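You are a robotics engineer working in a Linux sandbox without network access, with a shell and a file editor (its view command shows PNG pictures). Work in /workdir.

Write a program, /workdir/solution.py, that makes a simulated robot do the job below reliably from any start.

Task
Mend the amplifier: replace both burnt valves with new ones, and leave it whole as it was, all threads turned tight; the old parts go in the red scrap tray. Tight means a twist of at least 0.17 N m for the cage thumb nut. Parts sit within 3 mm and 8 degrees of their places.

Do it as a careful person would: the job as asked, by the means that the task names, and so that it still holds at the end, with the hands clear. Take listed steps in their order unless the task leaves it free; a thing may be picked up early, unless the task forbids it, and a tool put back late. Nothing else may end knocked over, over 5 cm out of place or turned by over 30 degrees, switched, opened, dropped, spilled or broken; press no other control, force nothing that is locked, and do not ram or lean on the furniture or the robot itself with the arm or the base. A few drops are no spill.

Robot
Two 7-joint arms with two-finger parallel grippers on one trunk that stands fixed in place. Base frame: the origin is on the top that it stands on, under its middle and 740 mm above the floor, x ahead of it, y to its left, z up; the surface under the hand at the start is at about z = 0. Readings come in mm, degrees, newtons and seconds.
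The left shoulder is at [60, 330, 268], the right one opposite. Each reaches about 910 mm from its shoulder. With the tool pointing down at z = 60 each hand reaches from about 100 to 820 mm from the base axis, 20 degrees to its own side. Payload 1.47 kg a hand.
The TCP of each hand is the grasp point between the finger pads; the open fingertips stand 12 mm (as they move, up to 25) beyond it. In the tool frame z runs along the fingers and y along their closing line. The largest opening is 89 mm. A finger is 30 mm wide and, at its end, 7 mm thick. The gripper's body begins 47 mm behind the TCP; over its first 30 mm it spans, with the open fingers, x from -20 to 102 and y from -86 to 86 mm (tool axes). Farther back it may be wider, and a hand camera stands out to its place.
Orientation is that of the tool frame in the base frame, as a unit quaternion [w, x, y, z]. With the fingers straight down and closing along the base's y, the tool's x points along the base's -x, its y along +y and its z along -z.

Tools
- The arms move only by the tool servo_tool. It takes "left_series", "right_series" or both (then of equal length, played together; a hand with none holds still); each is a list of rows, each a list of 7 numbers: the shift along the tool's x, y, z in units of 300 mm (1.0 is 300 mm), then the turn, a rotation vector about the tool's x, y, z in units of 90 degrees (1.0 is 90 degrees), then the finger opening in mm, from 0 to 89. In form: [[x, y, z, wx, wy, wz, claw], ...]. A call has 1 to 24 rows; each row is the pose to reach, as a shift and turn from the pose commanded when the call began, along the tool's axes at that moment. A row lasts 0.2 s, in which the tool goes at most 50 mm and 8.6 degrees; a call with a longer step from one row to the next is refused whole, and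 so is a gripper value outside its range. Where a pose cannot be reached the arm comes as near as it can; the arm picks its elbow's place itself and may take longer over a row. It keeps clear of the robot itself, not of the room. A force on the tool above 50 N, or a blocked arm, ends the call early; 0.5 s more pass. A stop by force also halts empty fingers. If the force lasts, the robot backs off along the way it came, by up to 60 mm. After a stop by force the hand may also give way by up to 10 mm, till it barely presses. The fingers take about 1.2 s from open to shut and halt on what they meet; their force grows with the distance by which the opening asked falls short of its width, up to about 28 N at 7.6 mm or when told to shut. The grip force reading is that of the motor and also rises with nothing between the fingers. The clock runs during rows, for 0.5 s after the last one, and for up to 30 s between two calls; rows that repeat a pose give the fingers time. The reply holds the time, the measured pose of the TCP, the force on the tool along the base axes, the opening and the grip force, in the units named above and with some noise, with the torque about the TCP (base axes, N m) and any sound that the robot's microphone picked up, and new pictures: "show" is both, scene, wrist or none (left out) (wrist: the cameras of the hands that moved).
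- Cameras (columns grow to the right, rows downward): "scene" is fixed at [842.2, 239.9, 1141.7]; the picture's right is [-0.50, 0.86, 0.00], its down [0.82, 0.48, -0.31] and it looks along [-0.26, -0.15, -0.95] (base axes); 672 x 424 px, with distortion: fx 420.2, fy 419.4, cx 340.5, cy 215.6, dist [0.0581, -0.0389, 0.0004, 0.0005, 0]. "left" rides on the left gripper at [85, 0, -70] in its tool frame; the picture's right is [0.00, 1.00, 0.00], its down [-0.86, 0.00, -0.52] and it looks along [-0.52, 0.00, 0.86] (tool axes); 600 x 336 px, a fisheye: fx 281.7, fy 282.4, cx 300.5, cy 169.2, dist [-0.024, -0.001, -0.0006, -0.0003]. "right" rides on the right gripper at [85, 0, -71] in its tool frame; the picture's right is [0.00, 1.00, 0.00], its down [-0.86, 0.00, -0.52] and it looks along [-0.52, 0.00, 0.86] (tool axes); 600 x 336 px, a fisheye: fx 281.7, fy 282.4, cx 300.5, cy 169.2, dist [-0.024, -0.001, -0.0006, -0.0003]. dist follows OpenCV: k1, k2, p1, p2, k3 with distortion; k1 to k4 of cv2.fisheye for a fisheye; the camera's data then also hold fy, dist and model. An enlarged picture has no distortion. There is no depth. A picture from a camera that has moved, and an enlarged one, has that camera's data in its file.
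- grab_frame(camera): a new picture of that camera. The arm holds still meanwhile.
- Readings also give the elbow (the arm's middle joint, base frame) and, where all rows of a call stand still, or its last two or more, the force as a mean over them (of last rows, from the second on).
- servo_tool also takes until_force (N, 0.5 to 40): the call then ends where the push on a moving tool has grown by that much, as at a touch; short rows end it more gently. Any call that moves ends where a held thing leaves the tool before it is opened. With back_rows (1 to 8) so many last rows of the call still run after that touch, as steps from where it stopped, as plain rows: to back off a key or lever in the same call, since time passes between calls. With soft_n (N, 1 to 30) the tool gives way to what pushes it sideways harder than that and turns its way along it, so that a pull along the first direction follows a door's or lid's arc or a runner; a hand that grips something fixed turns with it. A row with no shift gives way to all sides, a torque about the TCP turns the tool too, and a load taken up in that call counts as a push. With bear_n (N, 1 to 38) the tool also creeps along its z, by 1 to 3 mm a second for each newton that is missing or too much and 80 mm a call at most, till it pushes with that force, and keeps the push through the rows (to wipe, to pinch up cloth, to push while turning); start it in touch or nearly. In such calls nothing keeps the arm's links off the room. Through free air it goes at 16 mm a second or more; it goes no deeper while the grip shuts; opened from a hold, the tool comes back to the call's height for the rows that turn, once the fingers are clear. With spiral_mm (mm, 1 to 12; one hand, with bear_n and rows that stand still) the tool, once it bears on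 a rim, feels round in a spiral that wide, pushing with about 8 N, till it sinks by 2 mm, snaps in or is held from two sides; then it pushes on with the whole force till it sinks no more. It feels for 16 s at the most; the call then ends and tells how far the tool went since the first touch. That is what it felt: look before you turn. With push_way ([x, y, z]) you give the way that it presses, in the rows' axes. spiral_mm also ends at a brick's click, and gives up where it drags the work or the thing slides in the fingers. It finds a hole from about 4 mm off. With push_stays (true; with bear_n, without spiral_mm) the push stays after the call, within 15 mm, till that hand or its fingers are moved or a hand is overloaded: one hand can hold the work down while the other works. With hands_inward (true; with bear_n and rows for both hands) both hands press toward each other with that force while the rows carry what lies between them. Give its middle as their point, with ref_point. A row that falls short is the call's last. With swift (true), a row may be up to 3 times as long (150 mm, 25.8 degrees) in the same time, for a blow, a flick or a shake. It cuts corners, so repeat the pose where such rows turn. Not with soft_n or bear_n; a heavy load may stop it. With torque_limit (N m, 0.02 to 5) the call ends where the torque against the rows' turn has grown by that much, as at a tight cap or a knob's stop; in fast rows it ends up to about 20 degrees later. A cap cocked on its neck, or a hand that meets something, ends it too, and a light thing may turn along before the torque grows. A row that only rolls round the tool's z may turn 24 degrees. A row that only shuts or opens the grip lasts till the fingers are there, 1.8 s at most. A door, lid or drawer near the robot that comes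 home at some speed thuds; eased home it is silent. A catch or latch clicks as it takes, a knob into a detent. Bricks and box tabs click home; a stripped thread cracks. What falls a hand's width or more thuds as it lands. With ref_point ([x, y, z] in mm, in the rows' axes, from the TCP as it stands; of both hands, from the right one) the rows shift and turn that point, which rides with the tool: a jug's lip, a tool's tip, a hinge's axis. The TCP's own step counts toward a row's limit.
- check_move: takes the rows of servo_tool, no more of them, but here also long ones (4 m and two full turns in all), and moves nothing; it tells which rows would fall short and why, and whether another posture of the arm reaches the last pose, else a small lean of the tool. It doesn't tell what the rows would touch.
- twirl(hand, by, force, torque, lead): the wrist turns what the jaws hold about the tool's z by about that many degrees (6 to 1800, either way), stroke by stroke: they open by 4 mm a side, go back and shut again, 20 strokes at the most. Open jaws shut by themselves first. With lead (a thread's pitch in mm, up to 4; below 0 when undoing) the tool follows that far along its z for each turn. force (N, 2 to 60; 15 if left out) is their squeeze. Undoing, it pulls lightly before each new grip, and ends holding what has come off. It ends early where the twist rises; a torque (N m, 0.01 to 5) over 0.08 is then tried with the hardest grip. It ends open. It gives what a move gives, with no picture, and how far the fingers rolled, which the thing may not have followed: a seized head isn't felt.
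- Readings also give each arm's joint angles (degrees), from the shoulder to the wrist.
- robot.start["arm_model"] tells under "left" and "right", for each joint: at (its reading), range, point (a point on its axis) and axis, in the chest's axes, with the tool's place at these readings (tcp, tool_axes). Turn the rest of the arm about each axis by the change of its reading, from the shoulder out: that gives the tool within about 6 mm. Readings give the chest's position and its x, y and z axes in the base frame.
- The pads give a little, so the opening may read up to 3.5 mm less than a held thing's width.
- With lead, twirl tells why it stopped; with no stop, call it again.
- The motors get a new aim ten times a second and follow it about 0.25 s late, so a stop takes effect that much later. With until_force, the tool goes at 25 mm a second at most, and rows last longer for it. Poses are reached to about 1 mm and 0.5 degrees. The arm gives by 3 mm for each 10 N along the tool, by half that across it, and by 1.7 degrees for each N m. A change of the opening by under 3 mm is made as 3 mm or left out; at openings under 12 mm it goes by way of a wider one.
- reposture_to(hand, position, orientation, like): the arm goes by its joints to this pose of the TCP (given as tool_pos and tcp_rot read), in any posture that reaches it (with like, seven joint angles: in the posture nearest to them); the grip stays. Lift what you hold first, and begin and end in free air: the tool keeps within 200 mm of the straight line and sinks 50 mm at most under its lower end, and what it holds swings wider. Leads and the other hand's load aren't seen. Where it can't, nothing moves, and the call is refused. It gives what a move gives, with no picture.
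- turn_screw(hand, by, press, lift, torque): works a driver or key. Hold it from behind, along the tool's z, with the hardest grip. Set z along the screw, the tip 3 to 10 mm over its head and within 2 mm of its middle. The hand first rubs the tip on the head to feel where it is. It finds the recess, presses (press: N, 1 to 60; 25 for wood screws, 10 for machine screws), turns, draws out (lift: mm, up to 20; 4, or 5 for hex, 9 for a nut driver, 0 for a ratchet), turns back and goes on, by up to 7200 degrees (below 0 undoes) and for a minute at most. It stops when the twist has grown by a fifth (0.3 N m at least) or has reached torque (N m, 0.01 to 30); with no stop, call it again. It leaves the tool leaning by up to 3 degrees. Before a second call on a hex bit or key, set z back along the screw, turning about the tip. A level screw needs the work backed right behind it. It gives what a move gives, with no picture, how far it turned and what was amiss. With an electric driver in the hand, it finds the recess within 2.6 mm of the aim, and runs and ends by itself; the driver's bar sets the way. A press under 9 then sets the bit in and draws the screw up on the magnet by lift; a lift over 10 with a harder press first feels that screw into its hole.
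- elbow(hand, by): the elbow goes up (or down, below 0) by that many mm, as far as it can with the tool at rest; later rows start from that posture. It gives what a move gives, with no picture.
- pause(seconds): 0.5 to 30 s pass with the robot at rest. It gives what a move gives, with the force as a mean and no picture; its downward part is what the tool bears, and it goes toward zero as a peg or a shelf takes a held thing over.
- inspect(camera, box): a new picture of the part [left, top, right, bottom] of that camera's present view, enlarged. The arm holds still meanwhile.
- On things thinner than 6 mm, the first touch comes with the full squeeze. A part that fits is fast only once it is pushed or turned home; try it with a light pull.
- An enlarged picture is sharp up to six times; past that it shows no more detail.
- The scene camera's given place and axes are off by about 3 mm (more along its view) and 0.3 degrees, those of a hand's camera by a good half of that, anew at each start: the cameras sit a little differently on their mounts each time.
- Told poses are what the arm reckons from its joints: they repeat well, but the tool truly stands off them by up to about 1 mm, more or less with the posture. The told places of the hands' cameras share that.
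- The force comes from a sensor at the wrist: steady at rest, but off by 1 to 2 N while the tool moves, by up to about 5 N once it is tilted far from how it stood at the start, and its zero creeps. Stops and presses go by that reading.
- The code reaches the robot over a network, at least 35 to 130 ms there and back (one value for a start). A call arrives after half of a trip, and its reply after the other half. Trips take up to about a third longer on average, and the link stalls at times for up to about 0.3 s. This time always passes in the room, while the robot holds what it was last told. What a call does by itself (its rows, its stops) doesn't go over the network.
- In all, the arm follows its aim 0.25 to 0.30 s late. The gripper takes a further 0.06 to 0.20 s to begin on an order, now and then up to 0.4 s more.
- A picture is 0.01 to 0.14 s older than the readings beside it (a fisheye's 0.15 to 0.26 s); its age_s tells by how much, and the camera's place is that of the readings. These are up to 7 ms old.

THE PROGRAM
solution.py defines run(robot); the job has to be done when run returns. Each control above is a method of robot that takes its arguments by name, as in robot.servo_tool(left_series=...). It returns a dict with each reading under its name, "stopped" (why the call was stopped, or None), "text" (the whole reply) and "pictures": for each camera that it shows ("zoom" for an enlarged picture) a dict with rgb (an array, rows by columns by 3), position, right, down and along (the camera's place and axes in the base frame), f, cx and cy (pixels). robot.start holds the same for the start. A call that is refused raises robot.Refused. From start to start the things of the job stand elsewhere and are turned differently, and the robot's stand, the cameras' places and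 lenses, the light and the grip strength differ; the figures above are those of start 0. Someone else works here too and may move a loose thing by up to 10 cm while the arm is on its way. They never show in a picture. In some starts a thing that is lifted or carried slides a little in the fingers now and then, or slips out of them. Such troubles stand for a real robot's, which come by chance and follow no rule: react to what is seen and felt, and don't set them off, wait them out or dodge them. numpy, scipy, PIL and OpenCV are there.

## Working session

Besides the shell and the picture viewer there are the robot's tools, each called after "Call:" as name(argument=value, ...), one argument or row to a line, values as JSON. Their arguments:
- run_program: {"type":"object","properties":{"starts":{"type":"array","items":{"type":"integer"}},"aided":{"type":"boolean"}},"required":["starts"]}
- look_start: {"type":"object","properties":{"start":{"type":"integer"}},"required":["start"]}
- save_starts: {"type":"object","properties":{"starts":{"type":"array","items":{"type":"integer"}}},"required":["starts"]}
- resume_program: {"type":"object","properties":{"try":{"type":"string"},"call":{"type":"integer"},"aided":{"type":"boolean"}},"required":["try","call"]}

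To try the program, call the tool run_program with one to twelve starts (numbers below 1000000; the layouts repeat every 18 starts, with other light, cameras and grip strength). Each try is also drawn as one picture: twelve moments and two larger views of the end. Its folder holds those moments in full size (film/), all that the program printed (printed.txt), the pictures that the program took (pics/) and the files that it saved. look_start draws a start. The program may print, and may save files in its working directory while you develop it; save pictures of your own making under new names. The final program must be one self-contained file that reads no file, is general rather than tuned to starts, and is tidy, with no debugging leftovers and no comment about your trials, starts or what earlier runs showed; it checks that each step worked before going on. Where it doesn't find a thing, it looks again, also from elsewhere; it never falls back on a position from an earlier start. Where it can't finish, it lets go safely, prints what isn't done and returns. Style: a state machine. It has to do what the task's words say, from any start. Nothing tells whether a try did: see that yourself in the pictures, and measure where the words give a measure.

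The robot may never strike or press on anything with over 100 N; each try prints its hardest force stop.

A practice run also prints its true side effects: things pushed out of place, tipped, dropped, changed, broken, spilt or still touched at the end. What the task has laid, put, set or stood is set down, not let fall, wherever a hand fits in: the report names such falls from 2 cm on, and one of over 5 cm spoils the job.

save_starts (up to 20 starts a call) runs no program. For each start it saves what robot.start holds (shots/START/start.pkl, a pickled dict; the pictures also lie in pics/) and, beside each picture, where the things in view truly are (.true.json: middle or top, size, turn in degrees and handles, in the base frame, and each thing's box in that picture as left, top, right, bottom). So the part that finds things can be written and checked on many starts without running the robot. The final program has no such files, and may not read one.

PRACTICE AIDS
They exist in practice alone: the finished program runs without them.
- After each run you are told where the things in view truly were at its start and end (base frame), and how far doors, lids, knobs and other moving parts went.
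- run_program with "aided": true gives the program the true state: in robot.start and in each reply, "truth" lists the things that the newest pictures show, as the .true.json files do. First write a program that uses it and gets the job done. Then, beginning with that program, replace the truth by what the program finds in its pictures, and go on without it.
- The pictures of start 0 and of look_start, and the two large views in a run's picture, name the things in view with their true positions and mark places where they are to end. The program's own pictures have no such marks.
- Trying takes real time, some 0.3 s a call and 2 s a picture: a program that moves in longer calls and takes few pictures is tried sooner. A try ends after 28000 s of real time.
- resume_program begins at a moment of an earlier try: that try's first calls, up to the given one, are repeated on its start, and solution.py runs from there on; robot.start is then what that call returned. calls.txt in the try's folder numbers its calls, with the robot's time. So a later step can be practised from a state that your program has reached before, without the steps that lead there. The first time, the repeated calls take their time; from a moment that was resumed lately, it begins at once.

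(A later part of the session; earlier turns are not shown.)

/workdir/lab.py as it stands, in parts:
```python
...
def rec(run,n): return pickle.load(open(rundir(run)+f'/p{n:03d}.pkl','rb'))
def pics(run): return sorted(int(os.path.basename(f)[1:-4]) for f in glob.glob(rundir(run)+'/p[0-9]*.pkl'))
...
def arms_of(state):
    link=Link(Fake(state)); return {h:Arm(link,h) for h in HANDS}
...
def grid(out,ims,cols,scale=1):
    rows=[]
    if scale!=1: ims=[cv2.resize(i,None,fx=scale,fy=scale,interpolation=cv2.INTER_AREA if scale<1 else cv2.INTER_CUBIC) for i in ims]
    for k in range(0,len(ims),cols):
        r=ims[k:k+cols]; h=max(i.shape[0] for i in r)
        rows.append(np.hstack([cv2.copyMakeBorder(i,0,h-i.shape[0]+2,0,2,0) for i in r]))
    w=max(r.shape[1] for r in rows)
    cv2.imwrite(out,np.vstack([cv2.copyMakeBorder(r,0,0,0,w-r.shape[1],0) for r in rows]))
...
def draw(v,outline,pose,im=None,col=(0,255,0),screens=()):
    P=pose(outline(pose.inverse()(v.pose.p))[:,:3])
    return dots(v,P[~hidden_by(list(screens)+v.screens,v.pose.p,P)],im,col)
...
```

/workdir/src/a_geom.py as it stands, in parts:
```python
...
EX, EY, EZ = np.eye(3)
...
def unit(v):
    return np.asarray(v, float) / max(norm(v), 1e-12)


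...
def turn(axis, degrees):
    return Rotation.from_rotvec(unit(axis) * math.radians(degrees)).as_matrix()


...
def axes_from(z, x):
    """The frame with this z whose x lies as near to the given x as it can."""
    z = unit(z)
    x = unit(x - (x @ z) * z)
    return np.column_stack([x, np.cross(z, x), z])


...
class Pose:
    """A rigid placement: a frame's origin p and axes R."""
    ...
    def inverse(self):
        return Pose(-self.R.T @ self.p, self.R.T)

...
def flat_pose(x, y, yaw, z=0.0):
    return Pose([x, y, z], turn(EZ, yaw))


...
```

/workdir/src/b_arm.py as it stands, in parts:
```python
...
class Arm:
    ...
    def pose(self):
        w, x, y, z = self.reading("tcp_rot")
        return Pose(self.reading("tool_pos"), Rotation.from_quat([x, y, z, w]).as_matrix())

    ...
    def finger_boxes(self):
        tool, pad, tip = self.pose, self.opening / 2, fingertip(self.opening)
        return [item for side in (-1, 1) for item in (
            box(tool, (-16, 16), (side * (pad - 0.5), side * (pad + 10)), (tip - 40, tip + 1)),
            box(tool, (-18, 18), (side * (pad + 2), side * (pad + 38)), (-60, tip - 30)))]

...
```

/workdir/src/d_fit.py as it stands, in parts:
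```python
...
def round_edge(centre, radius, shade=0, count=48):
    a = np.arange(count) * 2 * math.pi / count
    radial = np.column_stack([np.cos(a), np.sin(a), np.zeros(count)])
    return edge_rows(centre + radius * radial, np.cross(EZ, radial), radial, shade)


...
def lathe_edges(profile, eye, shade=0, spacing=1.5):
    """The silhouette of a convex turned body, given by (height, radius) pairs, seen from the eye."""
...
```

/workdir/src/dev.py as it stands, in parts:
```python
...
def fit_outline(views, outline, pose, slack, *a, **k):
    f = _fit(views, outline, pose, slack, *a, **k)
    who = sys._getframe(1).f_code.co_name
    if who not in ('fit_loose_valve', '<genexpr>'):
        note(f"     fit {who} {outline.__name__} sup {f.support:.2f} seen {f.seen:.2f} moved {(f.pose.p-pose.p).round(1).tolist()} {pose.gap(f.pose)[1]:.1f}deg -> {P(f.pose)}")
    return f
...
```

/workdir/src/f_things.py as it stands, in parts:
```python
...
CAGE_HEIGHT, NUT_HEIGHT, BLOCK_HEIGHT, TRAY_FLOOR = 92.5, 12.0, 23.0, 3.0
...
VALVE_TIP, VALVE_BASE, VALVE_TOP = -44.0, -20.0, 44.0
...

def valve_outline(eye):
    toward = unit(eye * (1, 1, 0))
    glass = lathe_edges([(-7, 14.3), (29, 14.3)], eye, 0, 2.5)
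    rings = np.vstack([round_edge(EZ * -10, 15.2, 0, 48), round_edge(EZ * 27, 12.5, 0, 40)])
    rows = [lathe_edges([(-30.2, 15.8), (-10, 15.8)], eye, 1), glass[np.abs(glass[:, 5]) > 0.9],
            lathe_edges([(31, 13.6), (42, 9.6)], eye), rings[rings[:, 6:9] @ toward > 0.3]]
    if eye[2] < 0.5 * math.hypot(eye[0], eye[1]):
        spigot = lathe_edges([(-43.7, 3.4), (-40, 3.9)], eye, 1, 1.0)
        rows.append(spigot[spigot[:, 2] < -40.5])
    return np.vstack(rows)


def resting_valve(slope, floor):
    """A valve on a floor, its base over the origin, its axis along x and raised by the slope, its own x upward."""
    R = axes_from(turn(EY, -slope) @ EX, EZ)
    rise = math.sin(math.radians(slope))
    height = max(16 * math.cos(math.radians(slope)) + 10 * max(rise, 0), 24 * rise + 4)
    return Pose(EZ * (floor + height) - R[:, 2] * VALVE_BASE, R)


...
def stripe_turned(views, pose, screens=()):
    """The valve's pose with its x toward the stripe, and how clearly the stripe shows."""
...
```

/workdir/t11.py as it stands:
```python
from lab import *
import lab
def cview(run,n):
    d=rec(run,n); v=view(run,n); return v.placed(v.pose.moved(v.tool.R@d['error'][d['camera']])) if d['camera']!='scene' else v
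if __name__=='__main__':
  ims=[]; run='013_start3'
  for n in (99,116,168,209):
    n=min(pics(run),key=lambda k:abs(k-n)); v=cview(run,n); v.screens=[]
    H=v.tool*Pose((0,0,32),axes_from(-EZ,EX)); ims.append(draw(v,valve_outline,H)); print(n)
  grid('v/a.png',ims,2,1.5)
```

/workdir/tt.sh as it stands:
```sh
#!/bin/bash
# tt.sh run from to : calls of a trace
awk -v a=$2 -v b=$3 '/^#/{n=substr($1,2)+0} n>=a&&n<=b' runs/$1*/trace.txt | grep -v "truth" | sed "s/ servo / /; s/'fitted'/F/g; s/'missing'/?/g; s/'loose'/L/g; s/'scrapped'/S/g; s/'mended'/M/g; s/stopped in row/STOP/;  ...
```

View /workdir/v/a.png

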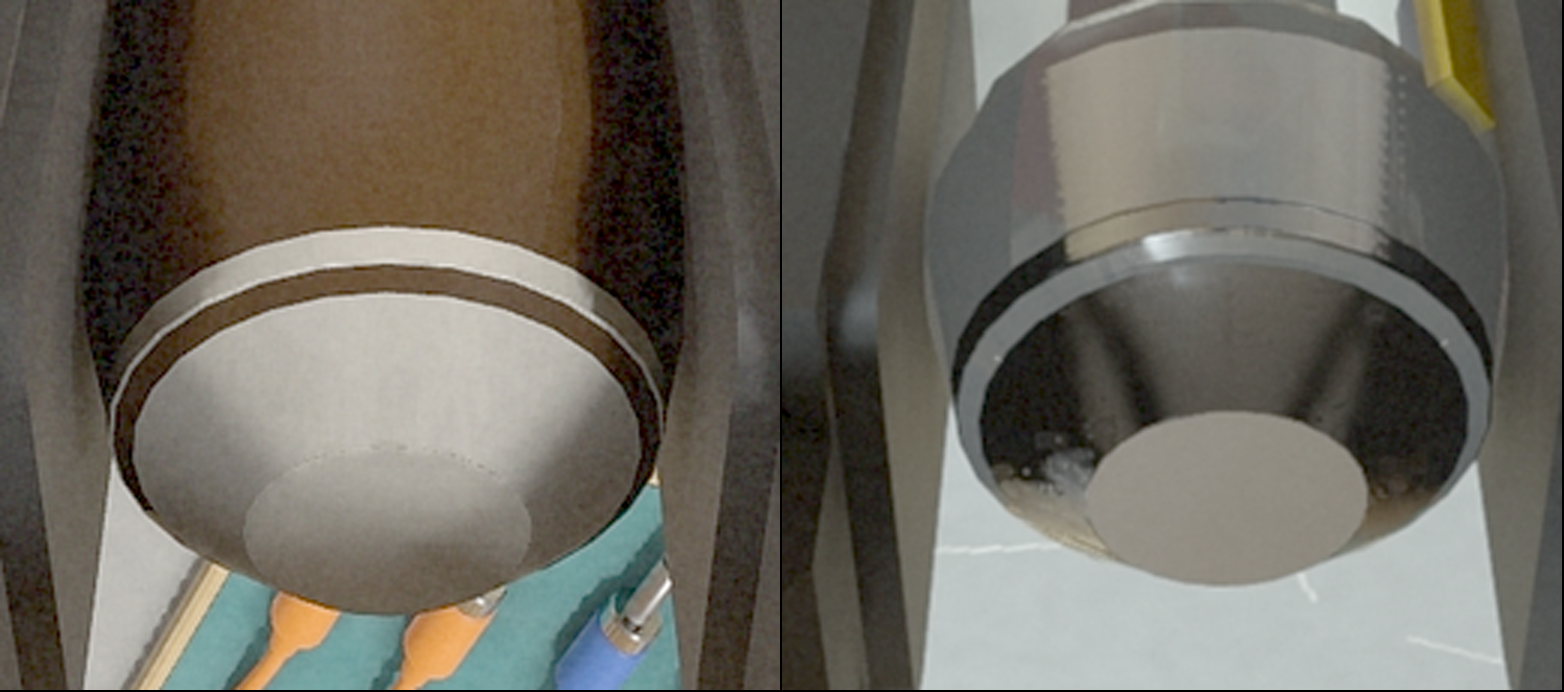

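```bash
cd /workdir; python3 - <<'E'
import re
s=open('src/f_things.py').read()
a=s.index('def valve_outline(eye):'); b=s.index('def resting_valve')
s=s[:a]+'''def valve_outline(eye):
    toward = unit(eye * (1, 1, 0))
    base = lathe_edges([(-30.2, 15.8), (-10.5, 15.8)], eye, 1)
    glass = lathe_edges([(-7, 14.3), (29, 14.3), (39, 12.2), (40.7, 12.1), (44.6, 6)], eye, 0, 2.0)
    rings = np.vstack([round_edge(EZ * z, r, 0, 40) for z, r in ((-10, 15.2), (27, 12.5), (40.7, 12.0))])
    rows = [base[(base[:, 2] < -10.6) | (base[:, 6:9] @ toward > -4)], glass[glass[:, 2] > -6.9],
            rings[rings[:, 6:9] @ toward > 0.3]]
    if eye[2] > VALVE_TOP + 0.3 * math.hypot(eye[0], eye[1]):
        rows.append(round_edge(EZ * 44.6, 6, 0, 24))
    if eye[2] < 0.5 * math.hypot(eye[0], eye[1]):
        spigot = lathe_edges([(-43.7, 3.4), (-40, 3.9)], eye, 1, 1.0)
        rows.append(spigot[spigot[:, 2] < -40.5])
    return np.vstack(rows)


'''+s[b:]
open('src/f_things.py','w').write(s)
E
cat > t12.py <<'E'
from t11 import *
run='013_start3'; ims=[]
for n in (99,116,168,209):
    v=cview(run,n); st=rec(run,n)['state']; v.screens=arms_of(st)[v.cam].finger_boxes()
    H=Pose((0,0,32),axes_from(-EZ,EX))
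    for d in (0,2,-2):
      f=fit_outline([v],valve_outline,v.tool*H*Pose((0,0,0),turn(EY,d)),[2,.3,2,0,3,0],frame=v.tool*Pose((0,0,32),np.eye(3)))
      h=v.tool.inverse()*f.pose; print(n,round(f.support,2),h.p.round(2),np.degrees(h.R[:2,2]).round(2),'tip',h(EZ*-44).round(2))
    ims.append(draw(v,valve_outline,f.pose))
vs=[cview(run,n) for n in (153,155,157)]
f=fit_outline(vs,valve_outline,flat_pose(608.5,-277,85,54),[3,3,2,3,3,0]); print(f.support,f.pose.p,np.degrees(f.pose.R[:2,2]))
ims.append(draw(vs[0],valve_outline,f.pose))
v=cview(run,180); f=fit_outline([v],valve_outline,flat_pose(517.6,-187.5,175.4)*Pose((-20,0,0),np.eye(3))*resting_valve(-2,0),[0,3,3,4,0,0]);print(f.support,f.pose.p)
ims.append(draw(v,valve_outline,f.pose))
grid('v/a.png',ims,3)
E
python3 t12.py; cat t4.py
```

```text
99 0.63 [-0.9  -0.37 32.96] [-2.39  0.  ] tip [ 0.93 -0.37 76.92]
99 0.63 [-0.89 -0.36 32.95] [-2.39  0.  ] tip [ 0.94 -0.36 76.91]
99 0.65 [-0.94 -0.37 33.01] [-2.42  0.  ] tip [ 0.92 -0.37 76.97]
116 0.63 [-0.82  0.06 32.56] [-2.15  0.  ] tip [8.300e-01 6.000e-02 7.653e+01]
116 0.63 [ 0.8  0.1 30.9] [-0.15  0.  ] tip [ 0.92  0.1  74.9 ]
116 0.63 [-0.83  0.06 32.57] [-2.17 -0.  ] tip [8.400e-01 6.000e-02 7.654e+01]
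168 0.66 [-0.64  0.36 31.85] [ 1.37 -0.  ] tip [-1.69  0.36 75.84]
168 0.67 [-0.63  0.36 31.84] [1.37 0.  ] tip [-1.69  0.36 75.82]
168 0.76 [-2.05  0.16 33.22] [-0.34 -0.  ] tip [-1.79  0.16 77.22]
209 0.62 [-0.23 -0.32 31.69] [0.97 0.  ] tip [-0.98 -0.32 75.68]
209 0.6 [-0.17 -0.31 31.61] [ 1.03 -0.  ] tip [-0.96 -0.31 75.6 ]
209 0.65 [-2.22 -0.38 33.61] [-1.54  0.  ] tip [-1.03 -0.38 77.59]
0.8012618296529969 [ 608.66002675 -276.87756739   53.86814053] [ 0.07888862 -0.15733179]
0.7533039647577092 [ 517.66512958 -187.4178572    15.29387485]
from t2 import *
dr=[]
for run in RUNS:
    views,fb,e=prepared(run); d,V,T=start(run); B=fb.pose
    c=tr(T,'valve cage')[0]; A=flat_pose(*c['centre'][:2],c['yaw']); t=tr(T,'red scrap tray')[0]
    hid=amplifier_boxes(A)+[cage_box(A.moved(EZ*DECK))]
    t0=time.time()
    P=Plan([views[0],view(run,pics(run)[-1]),V['right']],B.p,200,3.0,hid)
    cands=P.locate(base_pattern(0),[0],6,35)
    tv=[np.array(t['centre']) for t in tr(T,'new valve')]
    print(run,'cands',[(round(m,2),int(min(norm(p.p[:2]-c[:2]) for c in tv))) for m,p in cands],[t['tilt'] for t in tr(T,'new valve')],f'{time.time()-t0:.1f}s')
    for t in tr(T,'new valve'):
        c=np.array(t['centre']); vs=sorted(views[1:],key=lambda v:norm(v.tool.p[:2]-c[:2]))[:2]
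        vs=[v for v in vs if norm(v.tool.p[:2]-c[:2])<20]
        scr=block_boxes(B)+hid; t0=time.time()
        if t['tilt']==0: continue
        m,near=Plan(vs,c,36,2.0,hid).locate(base_pattern(0),[0])[0]
        r=fit_loose_valve(vs,near.p,0,scr)
        p=r[0][1]; other=[round(float(m),2) for m,q in r if norm(q.p-p.p)>4 or angle_between(q.R[:,2],p.R[:,2])>10]
        print('    ',len(vs),t['yaw'],t['tilt'],'blob',round(m,2),round(norm((p(EZ*-20)-near.p)[:2])),'fit',round(r[0][0],2),other[:2],(p.p-c).round(1),round(heading(p.R[:,2])),round(angle_between(p.R[:,2],EZ),1),f'{time.time()-t0:.1f}s')
        dr.append(draw(vs[0],valve_outline,p,screens=scr)[130:470,130:470])
grid('v/a.png',dr,6,0.7)
```

View /workdir/v/a.png

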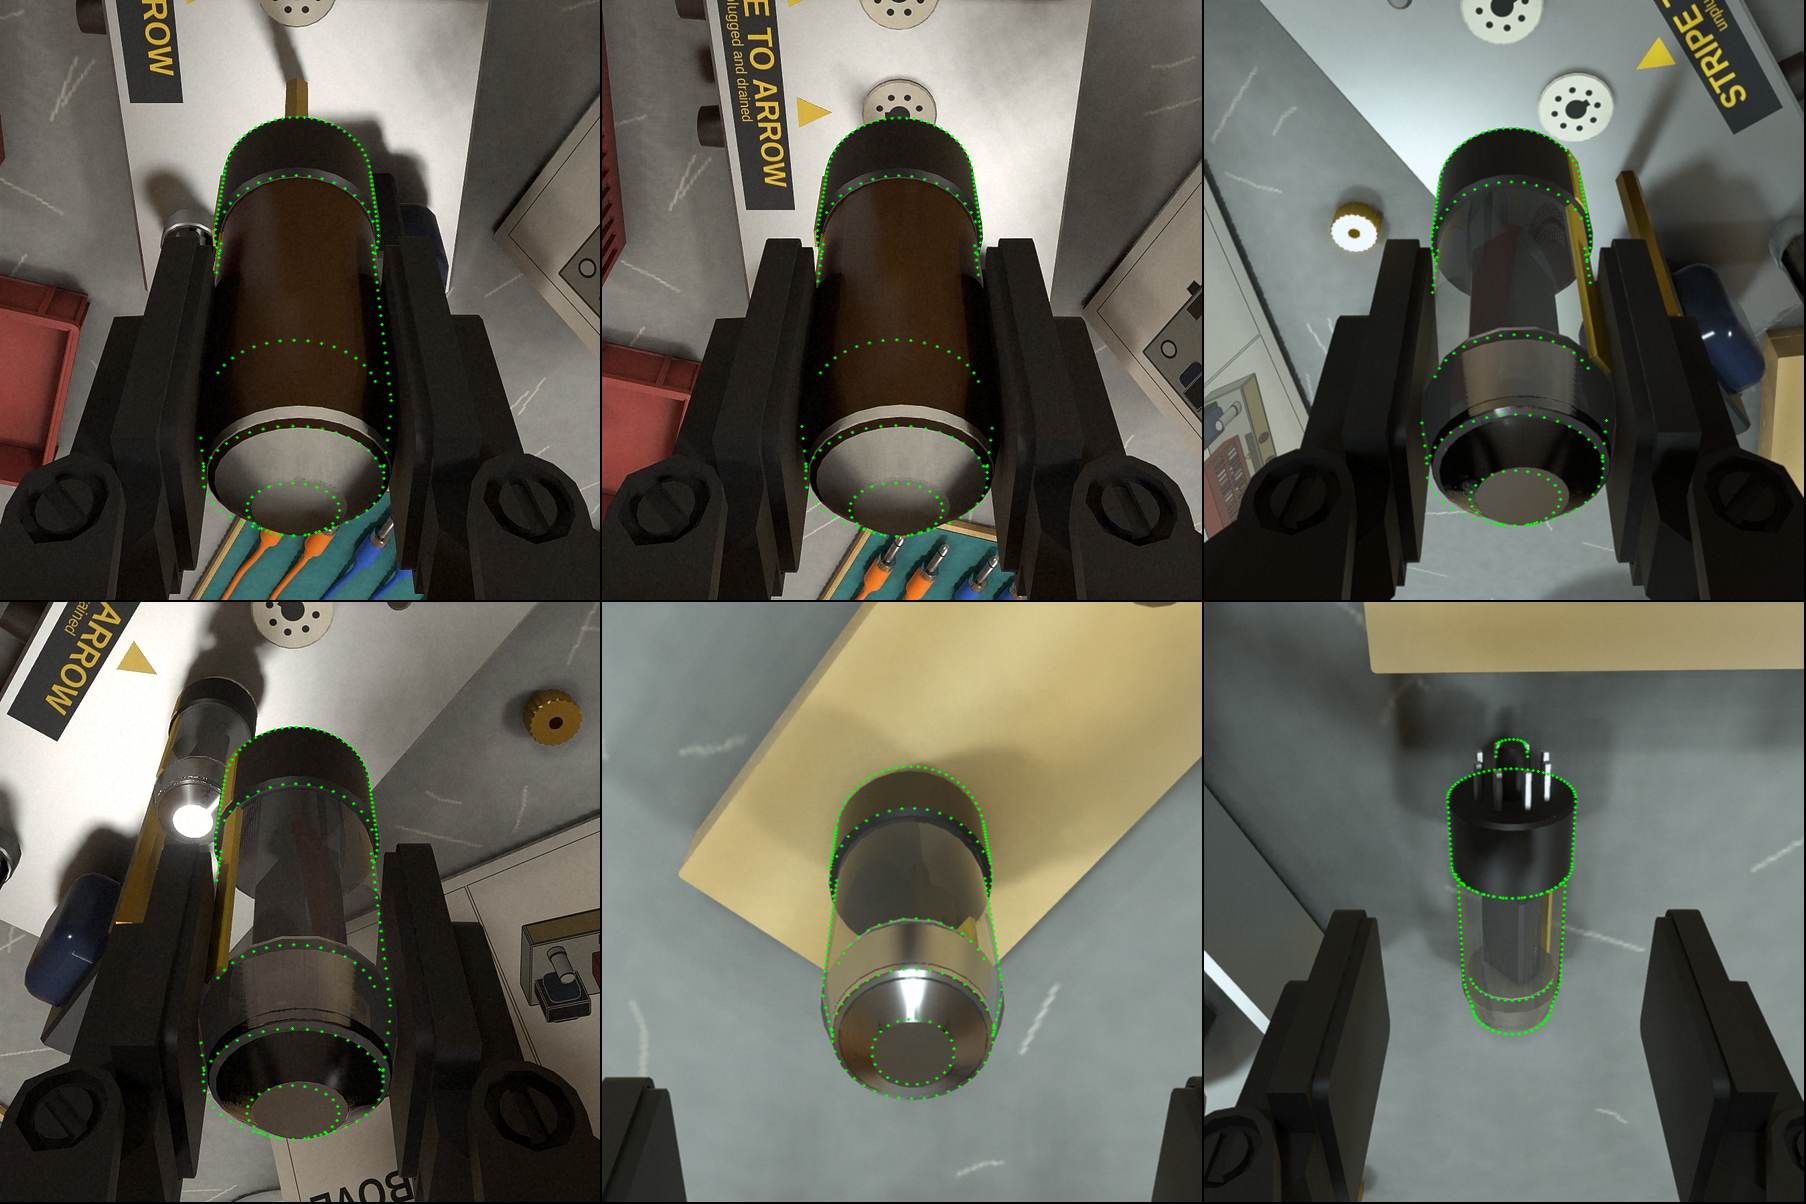

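```bash
cd /workdir; sed -i 's/((-10, 15.2), (27, 12.5), (40.7, 12.0))\])/((-10, 15.2), (27, 12.5), (39, 12.2), (40.6, 11.9), (41.3, 10.9))])/' src/f_things.py; python3 t12.py; ./tt.sh 013_start3 168 177 260;  ./tt.sh 013_start3 209 218 260
```

```text
99 0.6 [ 1.79  0.43 31.  ] [-1.2 -0. ] tip [ 2.71  0.43 74.99]
99 0.62 [ 0.71  0.42 31.36] [-0.46  0.  ] tip [ 1.06  0.42 75.36]
99 0.61 [ 1.79  0.43 31.  ] [-1.2 -0. ] tip [ 2.72  0.43 74.99]
116 0.63 [ 0.71  0.14 31.01] [-0.22  0.  ] tip [ 0.88  0.14 75.01]
116 0.61 [ 0.71  0.14 31.  ] [-0.22 -0.  ] tip [ 0.88  0.14 75.  ]
116 0.61 [ 0.71  0.14 31.  ] [-0.23  0.  ] tip [ 0.88  0.14 75.  ]
168 0.72 [-2.08  0.18 33.26] [-0.37 -0.  ] tip [-1.8   0.18 77.26]
168 0.66 [-0.61  0.37 31.82] [ 1.41 -0.  ] tip [-1.69  0.37 75.81]
168 0.71 [-2.09  0.18 33.27] [-0.39 -0.  ] tip [-1.79  0.18 77.27]
209 0.69 [-0.34  0.57 31.76] [ 0.39 -0.  ] tip [-0.63  0.57 75.76]
209 0.6 [-0.04 -0.32 31.4 ] [ 1.07 -0.  ] tip [-0.87 -0.32 75.4 ]
209 0.64 [-2.14 -0.41 33.52] [-1.49  0.  ] tip [-1.   -0.41 77.51]
0.7821917808219178 [ 608.66840579 -276.87318204   53.83192566] [ 0.06145712 -0.128604  ]
0.8146718146718147 [ 517.66518802 -187.3831989    15.29377981]
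#168 t=356.8 (1r) inspe right
     fit see_load valve_outline sup 0.65 seen 0.94 moved [0.4, -0.0, -0.4] 3.2deg -> [480.3,80.6,207.1] yaw 21.5 z[0.006,0.057,0.998]
#169 t=357.9 (3r) r[1] [478.8,78.7,240.5] F[0.3,-0.1,-0.6] T[0.03,0.04,-0.01] op 28.8/27.5 j7 -30.4
#170 t=359.3 (4r) r[4] [479.2,79.7,185.7] F[0.1,-0.3,-0.7] T[0.06,0.01,-0.01] op 28.8/28.0 j7 -30.0
#171 t=359.3 (1r) inspe right
     fit plug socket_outline sup 1.00 seen 1.00 moved [1.0, -0.8, -0.0] 0.1deg -> [479.7,80.8,54.0] yaw 21.7 z[-0.0,0.0,1.0]
#172 t=360.7 (3r) r[3] [479.7,78.0,134.1] F[-0.1,-0.2,-0.6] T[0.05,-0.02,-0.01] op 28.8/27.7 j7 -30.6
#173 t=361.5 (2r) r[1] [479.1,79.4,135.8] F[0.2,-0.2,-0.6] T[0.06,0.02,-0.01] op 28.8/27.9 j7 -30.5
#174 t=362.3 (2r) r[1] [479.3,79.3,136.0] F[0.1,-0.2,-0.6] T[0.05,0.01,-0.01] op 28.8/28.0 j7 -30.5
#175 t=363.8 (3r) r[5] [479.2,79.1,127.5] F[-0.6,-0.8,-0.5] T[0.07,0.0,-0.02] op 28.8/27.9 j7 -30.4 until_force=3 STOP 4 : FORCE
#176 t=367.0 (9r) r[2] [479.9,81.6,115.7] F[-0.2,-0.7,0.2] T[0.08,0.03,-0.03] op 28.8/27.7 j7 -30.1 bear_n=30 spiral_mm=3 the right tool went since the first touch: [0.5, 2.3, -9.9] heard: snap STOP 2 : it sank and bears again, or is held from two sides; the c
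#177 t=368.2 (2r) r[1] [479.9,81.7,115.6] F[0.2,-0.2,-0.3] T[0.06,0.03,-0.02] op 40.4/0.2 j7 -30.1
#209 t=418.2 (1r) inspe left
     fit see_load valve_outline sup 0.65 seen 0.93 moved [0.4, 0.2, -0.1] 2.6deg -> [498.3,32.4,208.6] yaw 21.6 z[0.041,-0.014,0.999]
#210 t=419.2 (2r) l[1] [496.4,33.7,241.0] F[0.3,-0.1,-0.4] T[0.03,0.05,-0.01] op 28.8/28.3 j7 -1.9
#211 t=420.6 (3r) l[4] [496.4,33.9,187.0] F[0.2,-0.1,-0.6] T[0.02,0.04,-0.01] op 28.8/28.0 j7 -3.0
#212 t=420.6 (1r) inspe left
     fit plug socket_outline sup 1.00 seen 1.00 moved [-0.1, 0.2, 0.0] 0.0deg -> [497.8,33.4,54.0] yaw 21.6 z[-0.0,0.0,1.0]
#213 t=421.9 (3r) l[3] [496.3,33.3,135.3] F[0.3,-0.2,-0.3] T[0.04,0.05,-0.01] op 28.8/28.0 j7 -4.4
#214 t=422.8 (2r) l[1] [495.6,34.6,135.6] F[0.3,-0.2,-0.5] T[0.03,0.05,-0.01] op 28.8/27.9 j7 -5.0
#215 t=423.6 (2r) l[1] [495.4,34.4,135.3] F[0.3,-0.3,-0.6] T[0.05,0.05,0.0] op 28.8/27.3 j7 -4.4
#216 t=424.9 (3r) l[5] [496.4,33.9,127.9] F[-0.2,-0.1,-0.3] T[0.02,0.05,-0.01] op 28.8/28.3 j7 -4.7 until_force=3 STOP 4 : FORCE
#217 t=428.1 (9r) l[2] [499.4,32.6,116.3] F[0.0,0.7,0.0] T[0.03,0.0,0.0] op 28.8/27.7 j7 -5.1 bear_n=30 spiral_mm=3 the left tool went since the first touch: [2.4, -1.1, -10.5] heard: snap STOP 2 : it sank and bears again, or is held from two sides; the comman
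#218 t=429.3 (3r) l[1] [499.4,32.5,116.3] F[0.3,-0.1,-0.2] T[0.02,0.04,-0.01] op 40.4/0.0 j7 -5.1
```

```bash
cd /workdir; sed -i 's/((-10, 15.2), (27, 12.5), (39, 12.2), (40.6, 11.9), (41.3, 10.9))\])/((-10, 15.2), (27, 12.5), (40.7, 12.0))])/' src/f_things.py; ./tt.sh 013_start3 247 283 235; ./tt.sh 013_start3 320 325 235; ls runs/013_start3 | grep -v "^p[0-9]\|^ck_"
```

```text
#247 t=469.8 (3r) l[3] [373.5,-31.0,68.3] F[0.6,0.1,-0.8] T[0.0,0.09,-0.01] op 24.0/27.9 j7 2.2
== fit_nut (call 247) real 964s ['held', L, M, S, S, M, M]
#248 t=472.5 (7r) l[10] [463.2,120.4,218.4] F[0.3,-0.1,-0.6] T[0.04,0.05,0.0] op 24.0/27.7 j7 0.4
#249 t=474.7 (6r) l[8] [463.1,120.4,218.2] F[-0.1,0.0,-0.7] T[0.03,0.01,0.0] op 24.0/27.5 j7 168.6
#250 t=475.7 (2r) l[2] [463.6,120.6,218.1] F[0.3,0.1,-0.7] T[0.0,0.04,0.0] op 24.0/28.1 j7 168.5
#251 t=475.7 (1r) inspe left
     fit see_load nut_outline sup 0.96 seen 0.76 moved [0.0, -0.6, -1.7] 1.6deg -> [463.8,119.8,188.0] yaw 81.0 z[0.021,-0.013,1.0]
#252 t=475.7 (1r) inspe left
     fit fit_nut stud_outline sup 0.92 seen 1.00 moved [0.4, -0.4, -0.0] 0.0deg -> [463.7,120.3,142.5] yaw 111.6 z[-0.0,0.0,1.0]
#253 t=477.0 (3r) l[2] [462.5,121.6,188.7] F[0.4,0.0,-0.5] T[0.01,0.06,-0.01] op 24.0/27.2 j7 168.5
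#254 t=477.8 (2r) l[1] [462.5,121.6,188.3] F[0.4,-0.1,-0.5] T[0.02,0.06,0.0] op 24.0/27.7 j7 168.0
#255 t=478.7 (2r) l[1] [463.1,121.5,187.9] F[0.2,0.0,-0.7] T[0.02,0.03,-0.01] op 24.0/27.9 j7 168.4
#256 t=480.1 (5r) l[4] [464.1,120.3,176.9] F[0.7,0.2,0.3] T[0.0,0.08,-0.01] op 23.2/27.9 j7 168.3 until_force=3 STOP 4 : FORCE
#257 t=481.0 (3r) l[1] [464.1,120.3,176.9] F[3.0,-1.6,-0.9] T[-0.01,0.07,0.0] op 23.2/27.5 j7 168.3
#258 t=484.6 (15r) l[15] [463.8,120.8,175.9] F[3.5,-1.9,-1.5] T[-0.09,0.13,0.02] op 23.2/28.0 j7 -170.0 torque_limit=0.24
#259 t=488.8 (8r) l[16] [463.4,121.3,176.2] F[0.8,0.0,-0.1] T[0.01,0.1,-0.01] op 32.4/0.1 j7 168.4
#260 t=490.0 (3r) l[1] [463.3,121.0,176.4] F[-0.4,-0.8,0.0] T[0.0,0.09,0.0] op 24.8/27.5 j7 168.4
#261 t=493.8 (14r) l[15] [463.4,120.9,175.1] F[-0.8,-0.5,-0.1] T[-0.13,0.17,-0.02] op 24.8/28.0 j7 -170.0 torque_limit=0.24
#262 t=498.0 (7r) l[16] [464.0,121.3,174.6] F[0.5,0.1,-0.3] T[0.0,0.08,-0.02] op 32.9/0.0 j7 168.5
#263 t=499.4 (5r) l[1] [463.2,121.0,175.9] F[-1.4,-2.0,0.2] T[0.0,0.09,-0.03] op 23.2/28.1 j7 168.4
#264 t=503.0 (16r) l[15] [463.2,120.9,174.6] F[-1.0,-2.5,0.2] T[-0.17,0.19,0.01] op 23.2/27.4 j7 -170.2 torque_limit=0.24
#265 t=507.3 (9r) l[16] [463.3,121.2,174.6] F[0.6,0.1,-0.5] T[0.0,0.1,-0.02] op 32.4/0.1 j7 168.6
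#266 t=508.5 (4r) l[1] [462.9,121.1,174.6] F[-1.4,-1.9,0.0] T[0.0,0.1,-0.02] op 24.8/27.5 j7 168.4
#267 t=513.9 (22r) l[24] [463.7,120.5,174.1] F[3.7,-1.9,-0.2] T[-0.15,0.18,0.01] op 24.8/28.0 j7 -21.0 torque_limit=0.24
#268 t=518.3 (18r) l[19] [463.0,121.0,173.4] F[-1.3,-2.0,0.1] T[-0.19,0.19,0.01] op 24.8/27.7 j7 -170.3 torque_limit=0.24
#269 t=522.5 (9r) l[16] [463.2,121.1,172.9] F[0.5,-0.2,-0.3] T[0.05,0.07,-0.01] op 32.9/0.1 j7 168.4
#270 t=523.9 (5r) l[1] [463.0,121.1,172.9] F[-0.1,-1.3,-0.1] T[0.03,0.09,-0.02] op 23.2/27.3 j7 168.2
#271 t=529.4 (26r) l[24] [463.7,120.4,172.8] F[3.5,-1.9,-0.4] T[-0.18,0.16,0.02] op 23.2/28.5 j7 -20.6 torque_limit=0.24
#272 t=533.8 (21r) l[19] [463.1,121.2,172.3] F[-1.3,-2.2,0.0] T[-0.11,0.22,0.01] op 23.2/28.2 j7 -170.4 torque_limit=0.24
#273 t=538.1 (9r) l[16] [463.8,120.9,172.5] F[0.5,-0.2,-0.4] T[0.04,0.07,0.0] op 32.4/0.1 j7 168.7
#274 t=539.3 (4r) l[1] [463.6,120.5,172.3] F[0.3,-0.4,-0.3] T[0.02,0.09,0.0] op 24.8/27.8 j7 168.7
#275 t=545.5 (26r) l[24] [463.4,121.1,171.5] F[1.5,0.1,-0.3] T[-0.12,0.2,-0.03] op 24.8/28.0 j7 -20.4 torque_limit=0.24
#276 t=549.9 (18r) l[19] [463.4,121.0,171.4] F[1.0,-0.1,-0.3] T[0.06,0.08,-0.01] op 24.8/28.8 j7 -169.8 torque_limit=0.24
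#277 t=554.9 (10r) l[16] [463.6,121.5,171.3] F[0.6,-0.2,-0.4] T[0.05,0.1,-0.01] op 32.9/0.0 j7 168.1
#278 t=556.3 (5r) l[1] [463.3,121.1,171.3] F[-0.5,-1.4,-0.1] T[-0.02,0.12,-0.03] op 23.2/28.3 j7 168.0
#279 t=560.8 (20r) l[24] [463.6,120.7,170.9] F[0.4,0.1,-0.3] T[0.07,0.04,-0.28] op 23.2/27.8 j7 27.4 torque_limit=0.24 STOP 20 : the torque grew by the amount asked; the commanded pose is now the measured one
#280 t=562.0 (5r) l[3] [463.7,120.7,171.0] F[0.0,-0.2,-0.3] T[-0.02,0.03,-0.17] op 23.2/27.4 j7 27.6
#281 t=563.2 (4r) l[1] [463.7,120.8,170.9] F[0.6,-0.1,-0.4] T[0.02,0.09,0.0] op 32.4/0.1 j7 28.1
#282 t=564.1 (1r) l[1] [463.0,121.0,216.4] F[0.7,-0.1,0.0] T[0.03,0.08,-0.01] op 32.4/0.0 j7 27.5
== fetch_part (call 282) real 1280s [M, L, M, S, S, M, M]
#283 t=567.0 (5r) l[11] [376.4,-103.1,78.5] F[0.3,-0.1,-0.2] T[0.03,0.05,-0.01] op 44.4/0.1 j7 4.5
#320 t=654.4 (21r) l[19] [512.5,-5.0,170.2] F[0.2,1.2,-0.1] T[-0.13,0.16,-0.03] op 24.8/27.9 j7 -159.6 torque_limit=0.24
#321 t=658.8 (11r) l[16] [512.4,-5.0,170.8] F[0.6,0.2,-0.3] T[-0.02,0.1,-0.01] op 32.9/0.0 j7 163.0
#322 t=660.2 (5r) l[1] [512.7,-4.7,170.6] F[1.4,0.5,-0.2] T[0.01,0.07,-0.03] op 23.2/28.0 j7 162.9
#323 t=664.9 (22r) l[24] [513.5,-5.6,170.2] F[1.3,1.5,-0.1] T[0.07,0.06,-0.29] op 23.2/27.9 j7 17.7 torque_limit=0.24 STOP 21 : the torque grew by the amount asked; the commanded pose is now the measured one
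#324 t=666.1 (6r) l[3] [513.5,-5.6,170.2] F[-0.2,1.0,0.2] T[0.16,0.07,-0.25] op 23.2/28.3 j7 18.0
#325 t=667.1 (4r) l[1] [513.6,-5.6,170.2] F[0.8,0.1,-0.2] T[0.01,0.11,-0.01] op 32.4/0.0 j7 18.1
calls.txt
film
film.png
pics
printed.txt
solution.py
start.pkl
trace.txt
```

```bash
cd /workdir; ./tt.sh 013_start3 17 44 200
```

```text
#17 t=26.6 (3r) l[7] [463.6,120.8,214.5] F[0.0,-0.2,-0.3] T[0.03,0.02,0.0] op 36.0/0.1 j7 -0.2
#18 t=26.6 (1r) inspe left
     fit sight nut_outline sup 0.79 seen 1.00 moved [-0.1, 0.1, -0.0] 0.0deg -> [463.2,120.8,142.5] yaw 111.6 z[-0.0,0.0,1.0]
#19 t=29.1 (3r) l[8] [463.7,120.5,214.4] F[0.0,-0.2,-0.1] T[0.03,0.01,0.0] op 36.0/0.0 j7 -168.9
#20 t=29.9 (1r) l[1] [463.7,120.6,214.4] F[0.0,-0.2,-0.1] T[0.03,0.01,0.0] op 36.0/0.1 j7 -168.9
#21 t=30.7 (1r) l[1] [463.0,121.4,215.5] F[0.0,-0.1,-0.2] T[0.02,0.0,0.0] op 36.0/0.2 j7 -168.9
#22 t=31.5 (1r) l[1] [462.8,120.5,215.3] F[0.2,-0.2,0.0] T[0.02,0.03,-0.01] op 36.0/0.0 j7 -168.9
#23 t=34.1 (3r) l[10] [463.2,120.3,169.9] F[0.1,-0.3,-0.2] T[0.04,0.02,0.0] op 36.0/0.0 j7 -168.7 until_force=5
#24 t=35.6 (4r) l[1] [463.3,120.6,170.0] F[0.2,1.4,0.1] T[-0.07,0.05,0.08] op 24.8/27.8 j7 -168.6
#25 t=39.4 (16r) l[16] [463.3,120.9,170.8] F[2.1,1.8,-0.1] T[0.26,-0.12,-0.04] op 23.2/27.7 j7 169.7
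#26 t=43.4 (8r) l[16] [463.5,120.1,170.9] F[0.2,-0.3,0.0] T[0.05,0.03,0.0] op 32.4/0.0 j7 -168.9
#27 t=47.8 (14r) l[16] [463.6,120.7,171.6] F[2.0,1.8,0.2] T[0.22,-0.12,-0.01] op 24.8/28.0 j7 169.6
#28 t=52.0 (7r) l[16] [463.2,120.5,171.7] F[-0.2,-0.3,-0.1] T[0.05,-0.03,0.0] op 32.9/0.1 j7 -169.1
#29 t=56.6 (17r) l[16] [463.5,120.5,172.9] F[2.7,2.2,-0.1] T[0.07,0.01,-0.03] op 23.2/28.0 j7 169.6
#30 t=60.6 (7r) l[16] [463.4,120.1,172.1] F[0.1,-0.4,-0.2] T[0.06,0.02,0.0] op 32.4/0.2 j7 -168.8
#31 t=64.8 (13r) l[16] [463.5,120.5,173.9] F[2.3,2.0,0.0] T[0.17,-0.09,-0.03] op 24.8/28.0 j7 169.6
#32 t=69.0 (8r) l[16] [463.4,120.2,173.4] F[0.0,-0.3,-0.1] T[0.04,0.0,-0.01] op 32.9/0.2 j7 -169.1
#33 t=73.5 (14r) l[16] [463.4,120.6,174.8] F[1.7,0.7,0.2] T[0.09,0.0,-0.03] op 23.2/28.2 j7 169.3
#34 t=77.7 (9r) l[16] [463.1,120.2,174.7] F[0.1,-0.1,-0.1] T[0.02,0.03,0.0] op 32.4/0.1 j7 -169.1
#35 t=82.5 (12r) l[19] [463.3,120.9,175.6] F[2.8,1.9,-4.7] T[0.2,-0.15,-0.01] op 24.8/28.3 j7 169.7
#36 t=87.1 (7r) l[17] [462.9,120.1,176.0] F[0.1,-0.5,-0.2] T[0.08,0.02,0.0] op 32.9/0.0 j7 -168.9
#37 t=92.2 (16r) l[19] [463.1,120.1,179.0] F[0.2,0.2,-0.7] T[0.04,0.01,-0.01] op 23.2/27.8 j7 169.3
#38 t=93.4 (4r) l[3] [463.1,120.1,199.5] F[-0.1,-0.2,-0.7] T[0.03,0.0,0.0] op 23.2/27.4 j7 169.0
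== park (call 38) real 213s ['held', F, F, F, F, ?, ?]
#39 t=93.4 (8r) inspe left
     fit see_load nut_outline sup 0.94 seen 0.71 moved [1.6, -1.7, -1.8] 1.1deg -> [464.6,118.6,170.2] yaw 89.2 z[0.016,-0.014,1.0]
#40 t=105.4 (17r) l[21] [375.2,-32.5,58.5] F[0.0,-0.3,-0.5] T[0.05,0.01,-0.01] op 23.2/28.1 j7 2.0
#41 t=106.2 (3r) l[1] [375.0,-32.6,40.8] F[-0.1,-0.3,-0.4] T[0.04,0.0,0.0] op 23.2/27.8 j7 2.8
#42 t=107.8 (4r) l[5] [375.3,-32.3,27.5] F[0.1,-0.1,-0.3] T[0.05,0.04,0.0] op 23.2/27.8 j7 3.4 until_force=2.5 STOP 5 : FORCE
#43 t=109.1 (2r) l[1] [375.3,-32.3,27.5] F[0.4,-0.4,-0.2] T[0.07,0.07,0.0] op 38.4/0.0 j7 3.3
#44 t=110.3 (2r) l[3] [376.3,-33.1,73.3] F[0.2,-0.3,-0.4] T[0.05,0.04,-0.01] op 38.4/0.1 j7 1.4
== undo_nut (call 44) real 255s [L, F, F, F, F, ?, ?]
```

```bash
cd /workdir; mkdir -p old; cp -r src old/src_ctx3; cat > t13.py <<'E'
from t11 import *
run='013_start3'; ims=[]
print(pics(run))
# nut radius for in-hand fit
for n in (39,68,251,295):
    n=min(pics(run),key=lambda k:abs(k-n))
    v=cview(run,n); st=rec(run,n)['state']; v.screens=arms_of(st)[v.cam].finger_boxes()
    for r in (12.1,11.9,11.7):
        def o(eye):
            top = np.vstack([round_edge(EZ * NUT_HEIGHT, r, 0, 64), round_edge(EZ * NUT_HEIGHT, 3.3, 0, 24)])
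            sides = lathe_edges([(0, r), (NUT_HEIGHT, r)], eye)
            return np.vstack([top, sides[sides[:, 2] < NUT_HEIGHT - 0.1]])
        H=Pose((0,0,27.5),axes_from(-EZ,EX))
        f=fit_outline([v],o,v.tool*H,[2,.3,2,0,3,0],frame=v.tool*Pose((0,0,15.5),np.eye(3)))
        h=v.tool.inverse()*f.pose; print(n,r,round(f.support,2),h.p.round(2),np.degrees(h.R[:2,2]).round(2))
    ims.append(draw(v,o,f.pose))
for n in (108,125): ims.append(cview(run,min(pics(run),key=lambda k:abs(k-n))).rgb[:,:,::-1])
grid('v/a.png',ims,3)
for n in (168,209):
    v=cview(run,n); st=rec(run,n)['state']; scr=arms_of(st)[v.cam].finger_boxes(); v.screens=scr
    H=Pose((0,0,32),axes_from(-EZ,EX))
    f=fit_outline([v],valve_outline,v.tool*H,[2,.3,2,0,3,0],frame=v.tool*Pose((0,0,32),np.eye(3)))
    p,c=stripe_turned([v],f.pose); print(n,p.yaw,c)
E
python3 t13.py
```

```text
[2, 5, 7, 8, 10, 12, 14, 16, 18, 39, 46, 68, 75, 83, 90, 99, 101, 108, 110, 116, 118, 125, 128, 130, 132, 134, 136, 138, 140, 142, 144, 146, 148, 150, 153, 155, 157, 168, 171, 180, 190, 193, 195, 197, 209, 212, 221, 230, 240, 251, 252, 284, 295, 296]
39 12.1 0.94 [-1.73 -0.3  29.03] [-1.51 -0.  ]
39 11.9 0.96 [-1.11 -0.32 28.37] [-1.25  0.  ]
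39 11.7 0.95 [-0.35 -0.31 27.57] [-0.95 -0.  ]
68 12.1 0.86 [-0.77 -0.38 28.7 ] [-1.87 -0.  ]
68 11.9 0.88 [-0.23 -0.39 28.1 ] [-1.39 -0.  ]
68 11.7 0.91 [ 0.09 -0.43 27.69] [-0.92  0.  ]
251 12.1 0.94 [ 0.28 -0.39 29.2 ] [-1.63 -0.  ]
251 11.9 0.96 [ 0.9  -0.37 28.51] [-1.32 -0.  ]
251 11.7 0.96 [ 1.02 -0.4  28.31] [-0.8 -0. ]
295 12.1 0.96 [-1.18 -0.42 28.39] [-1.44 -0.  ]
295 11.9 0.95 [-0.51 -0.39 27.65] [-1.02 -0.  ]
295 11.7 0.94 [ 0.32 -0.37 26.77] [-0.69  0.  ]
168 24.994946672206726 0.6252710765751637
209 16.9201285778624 0.4853474626918664
```

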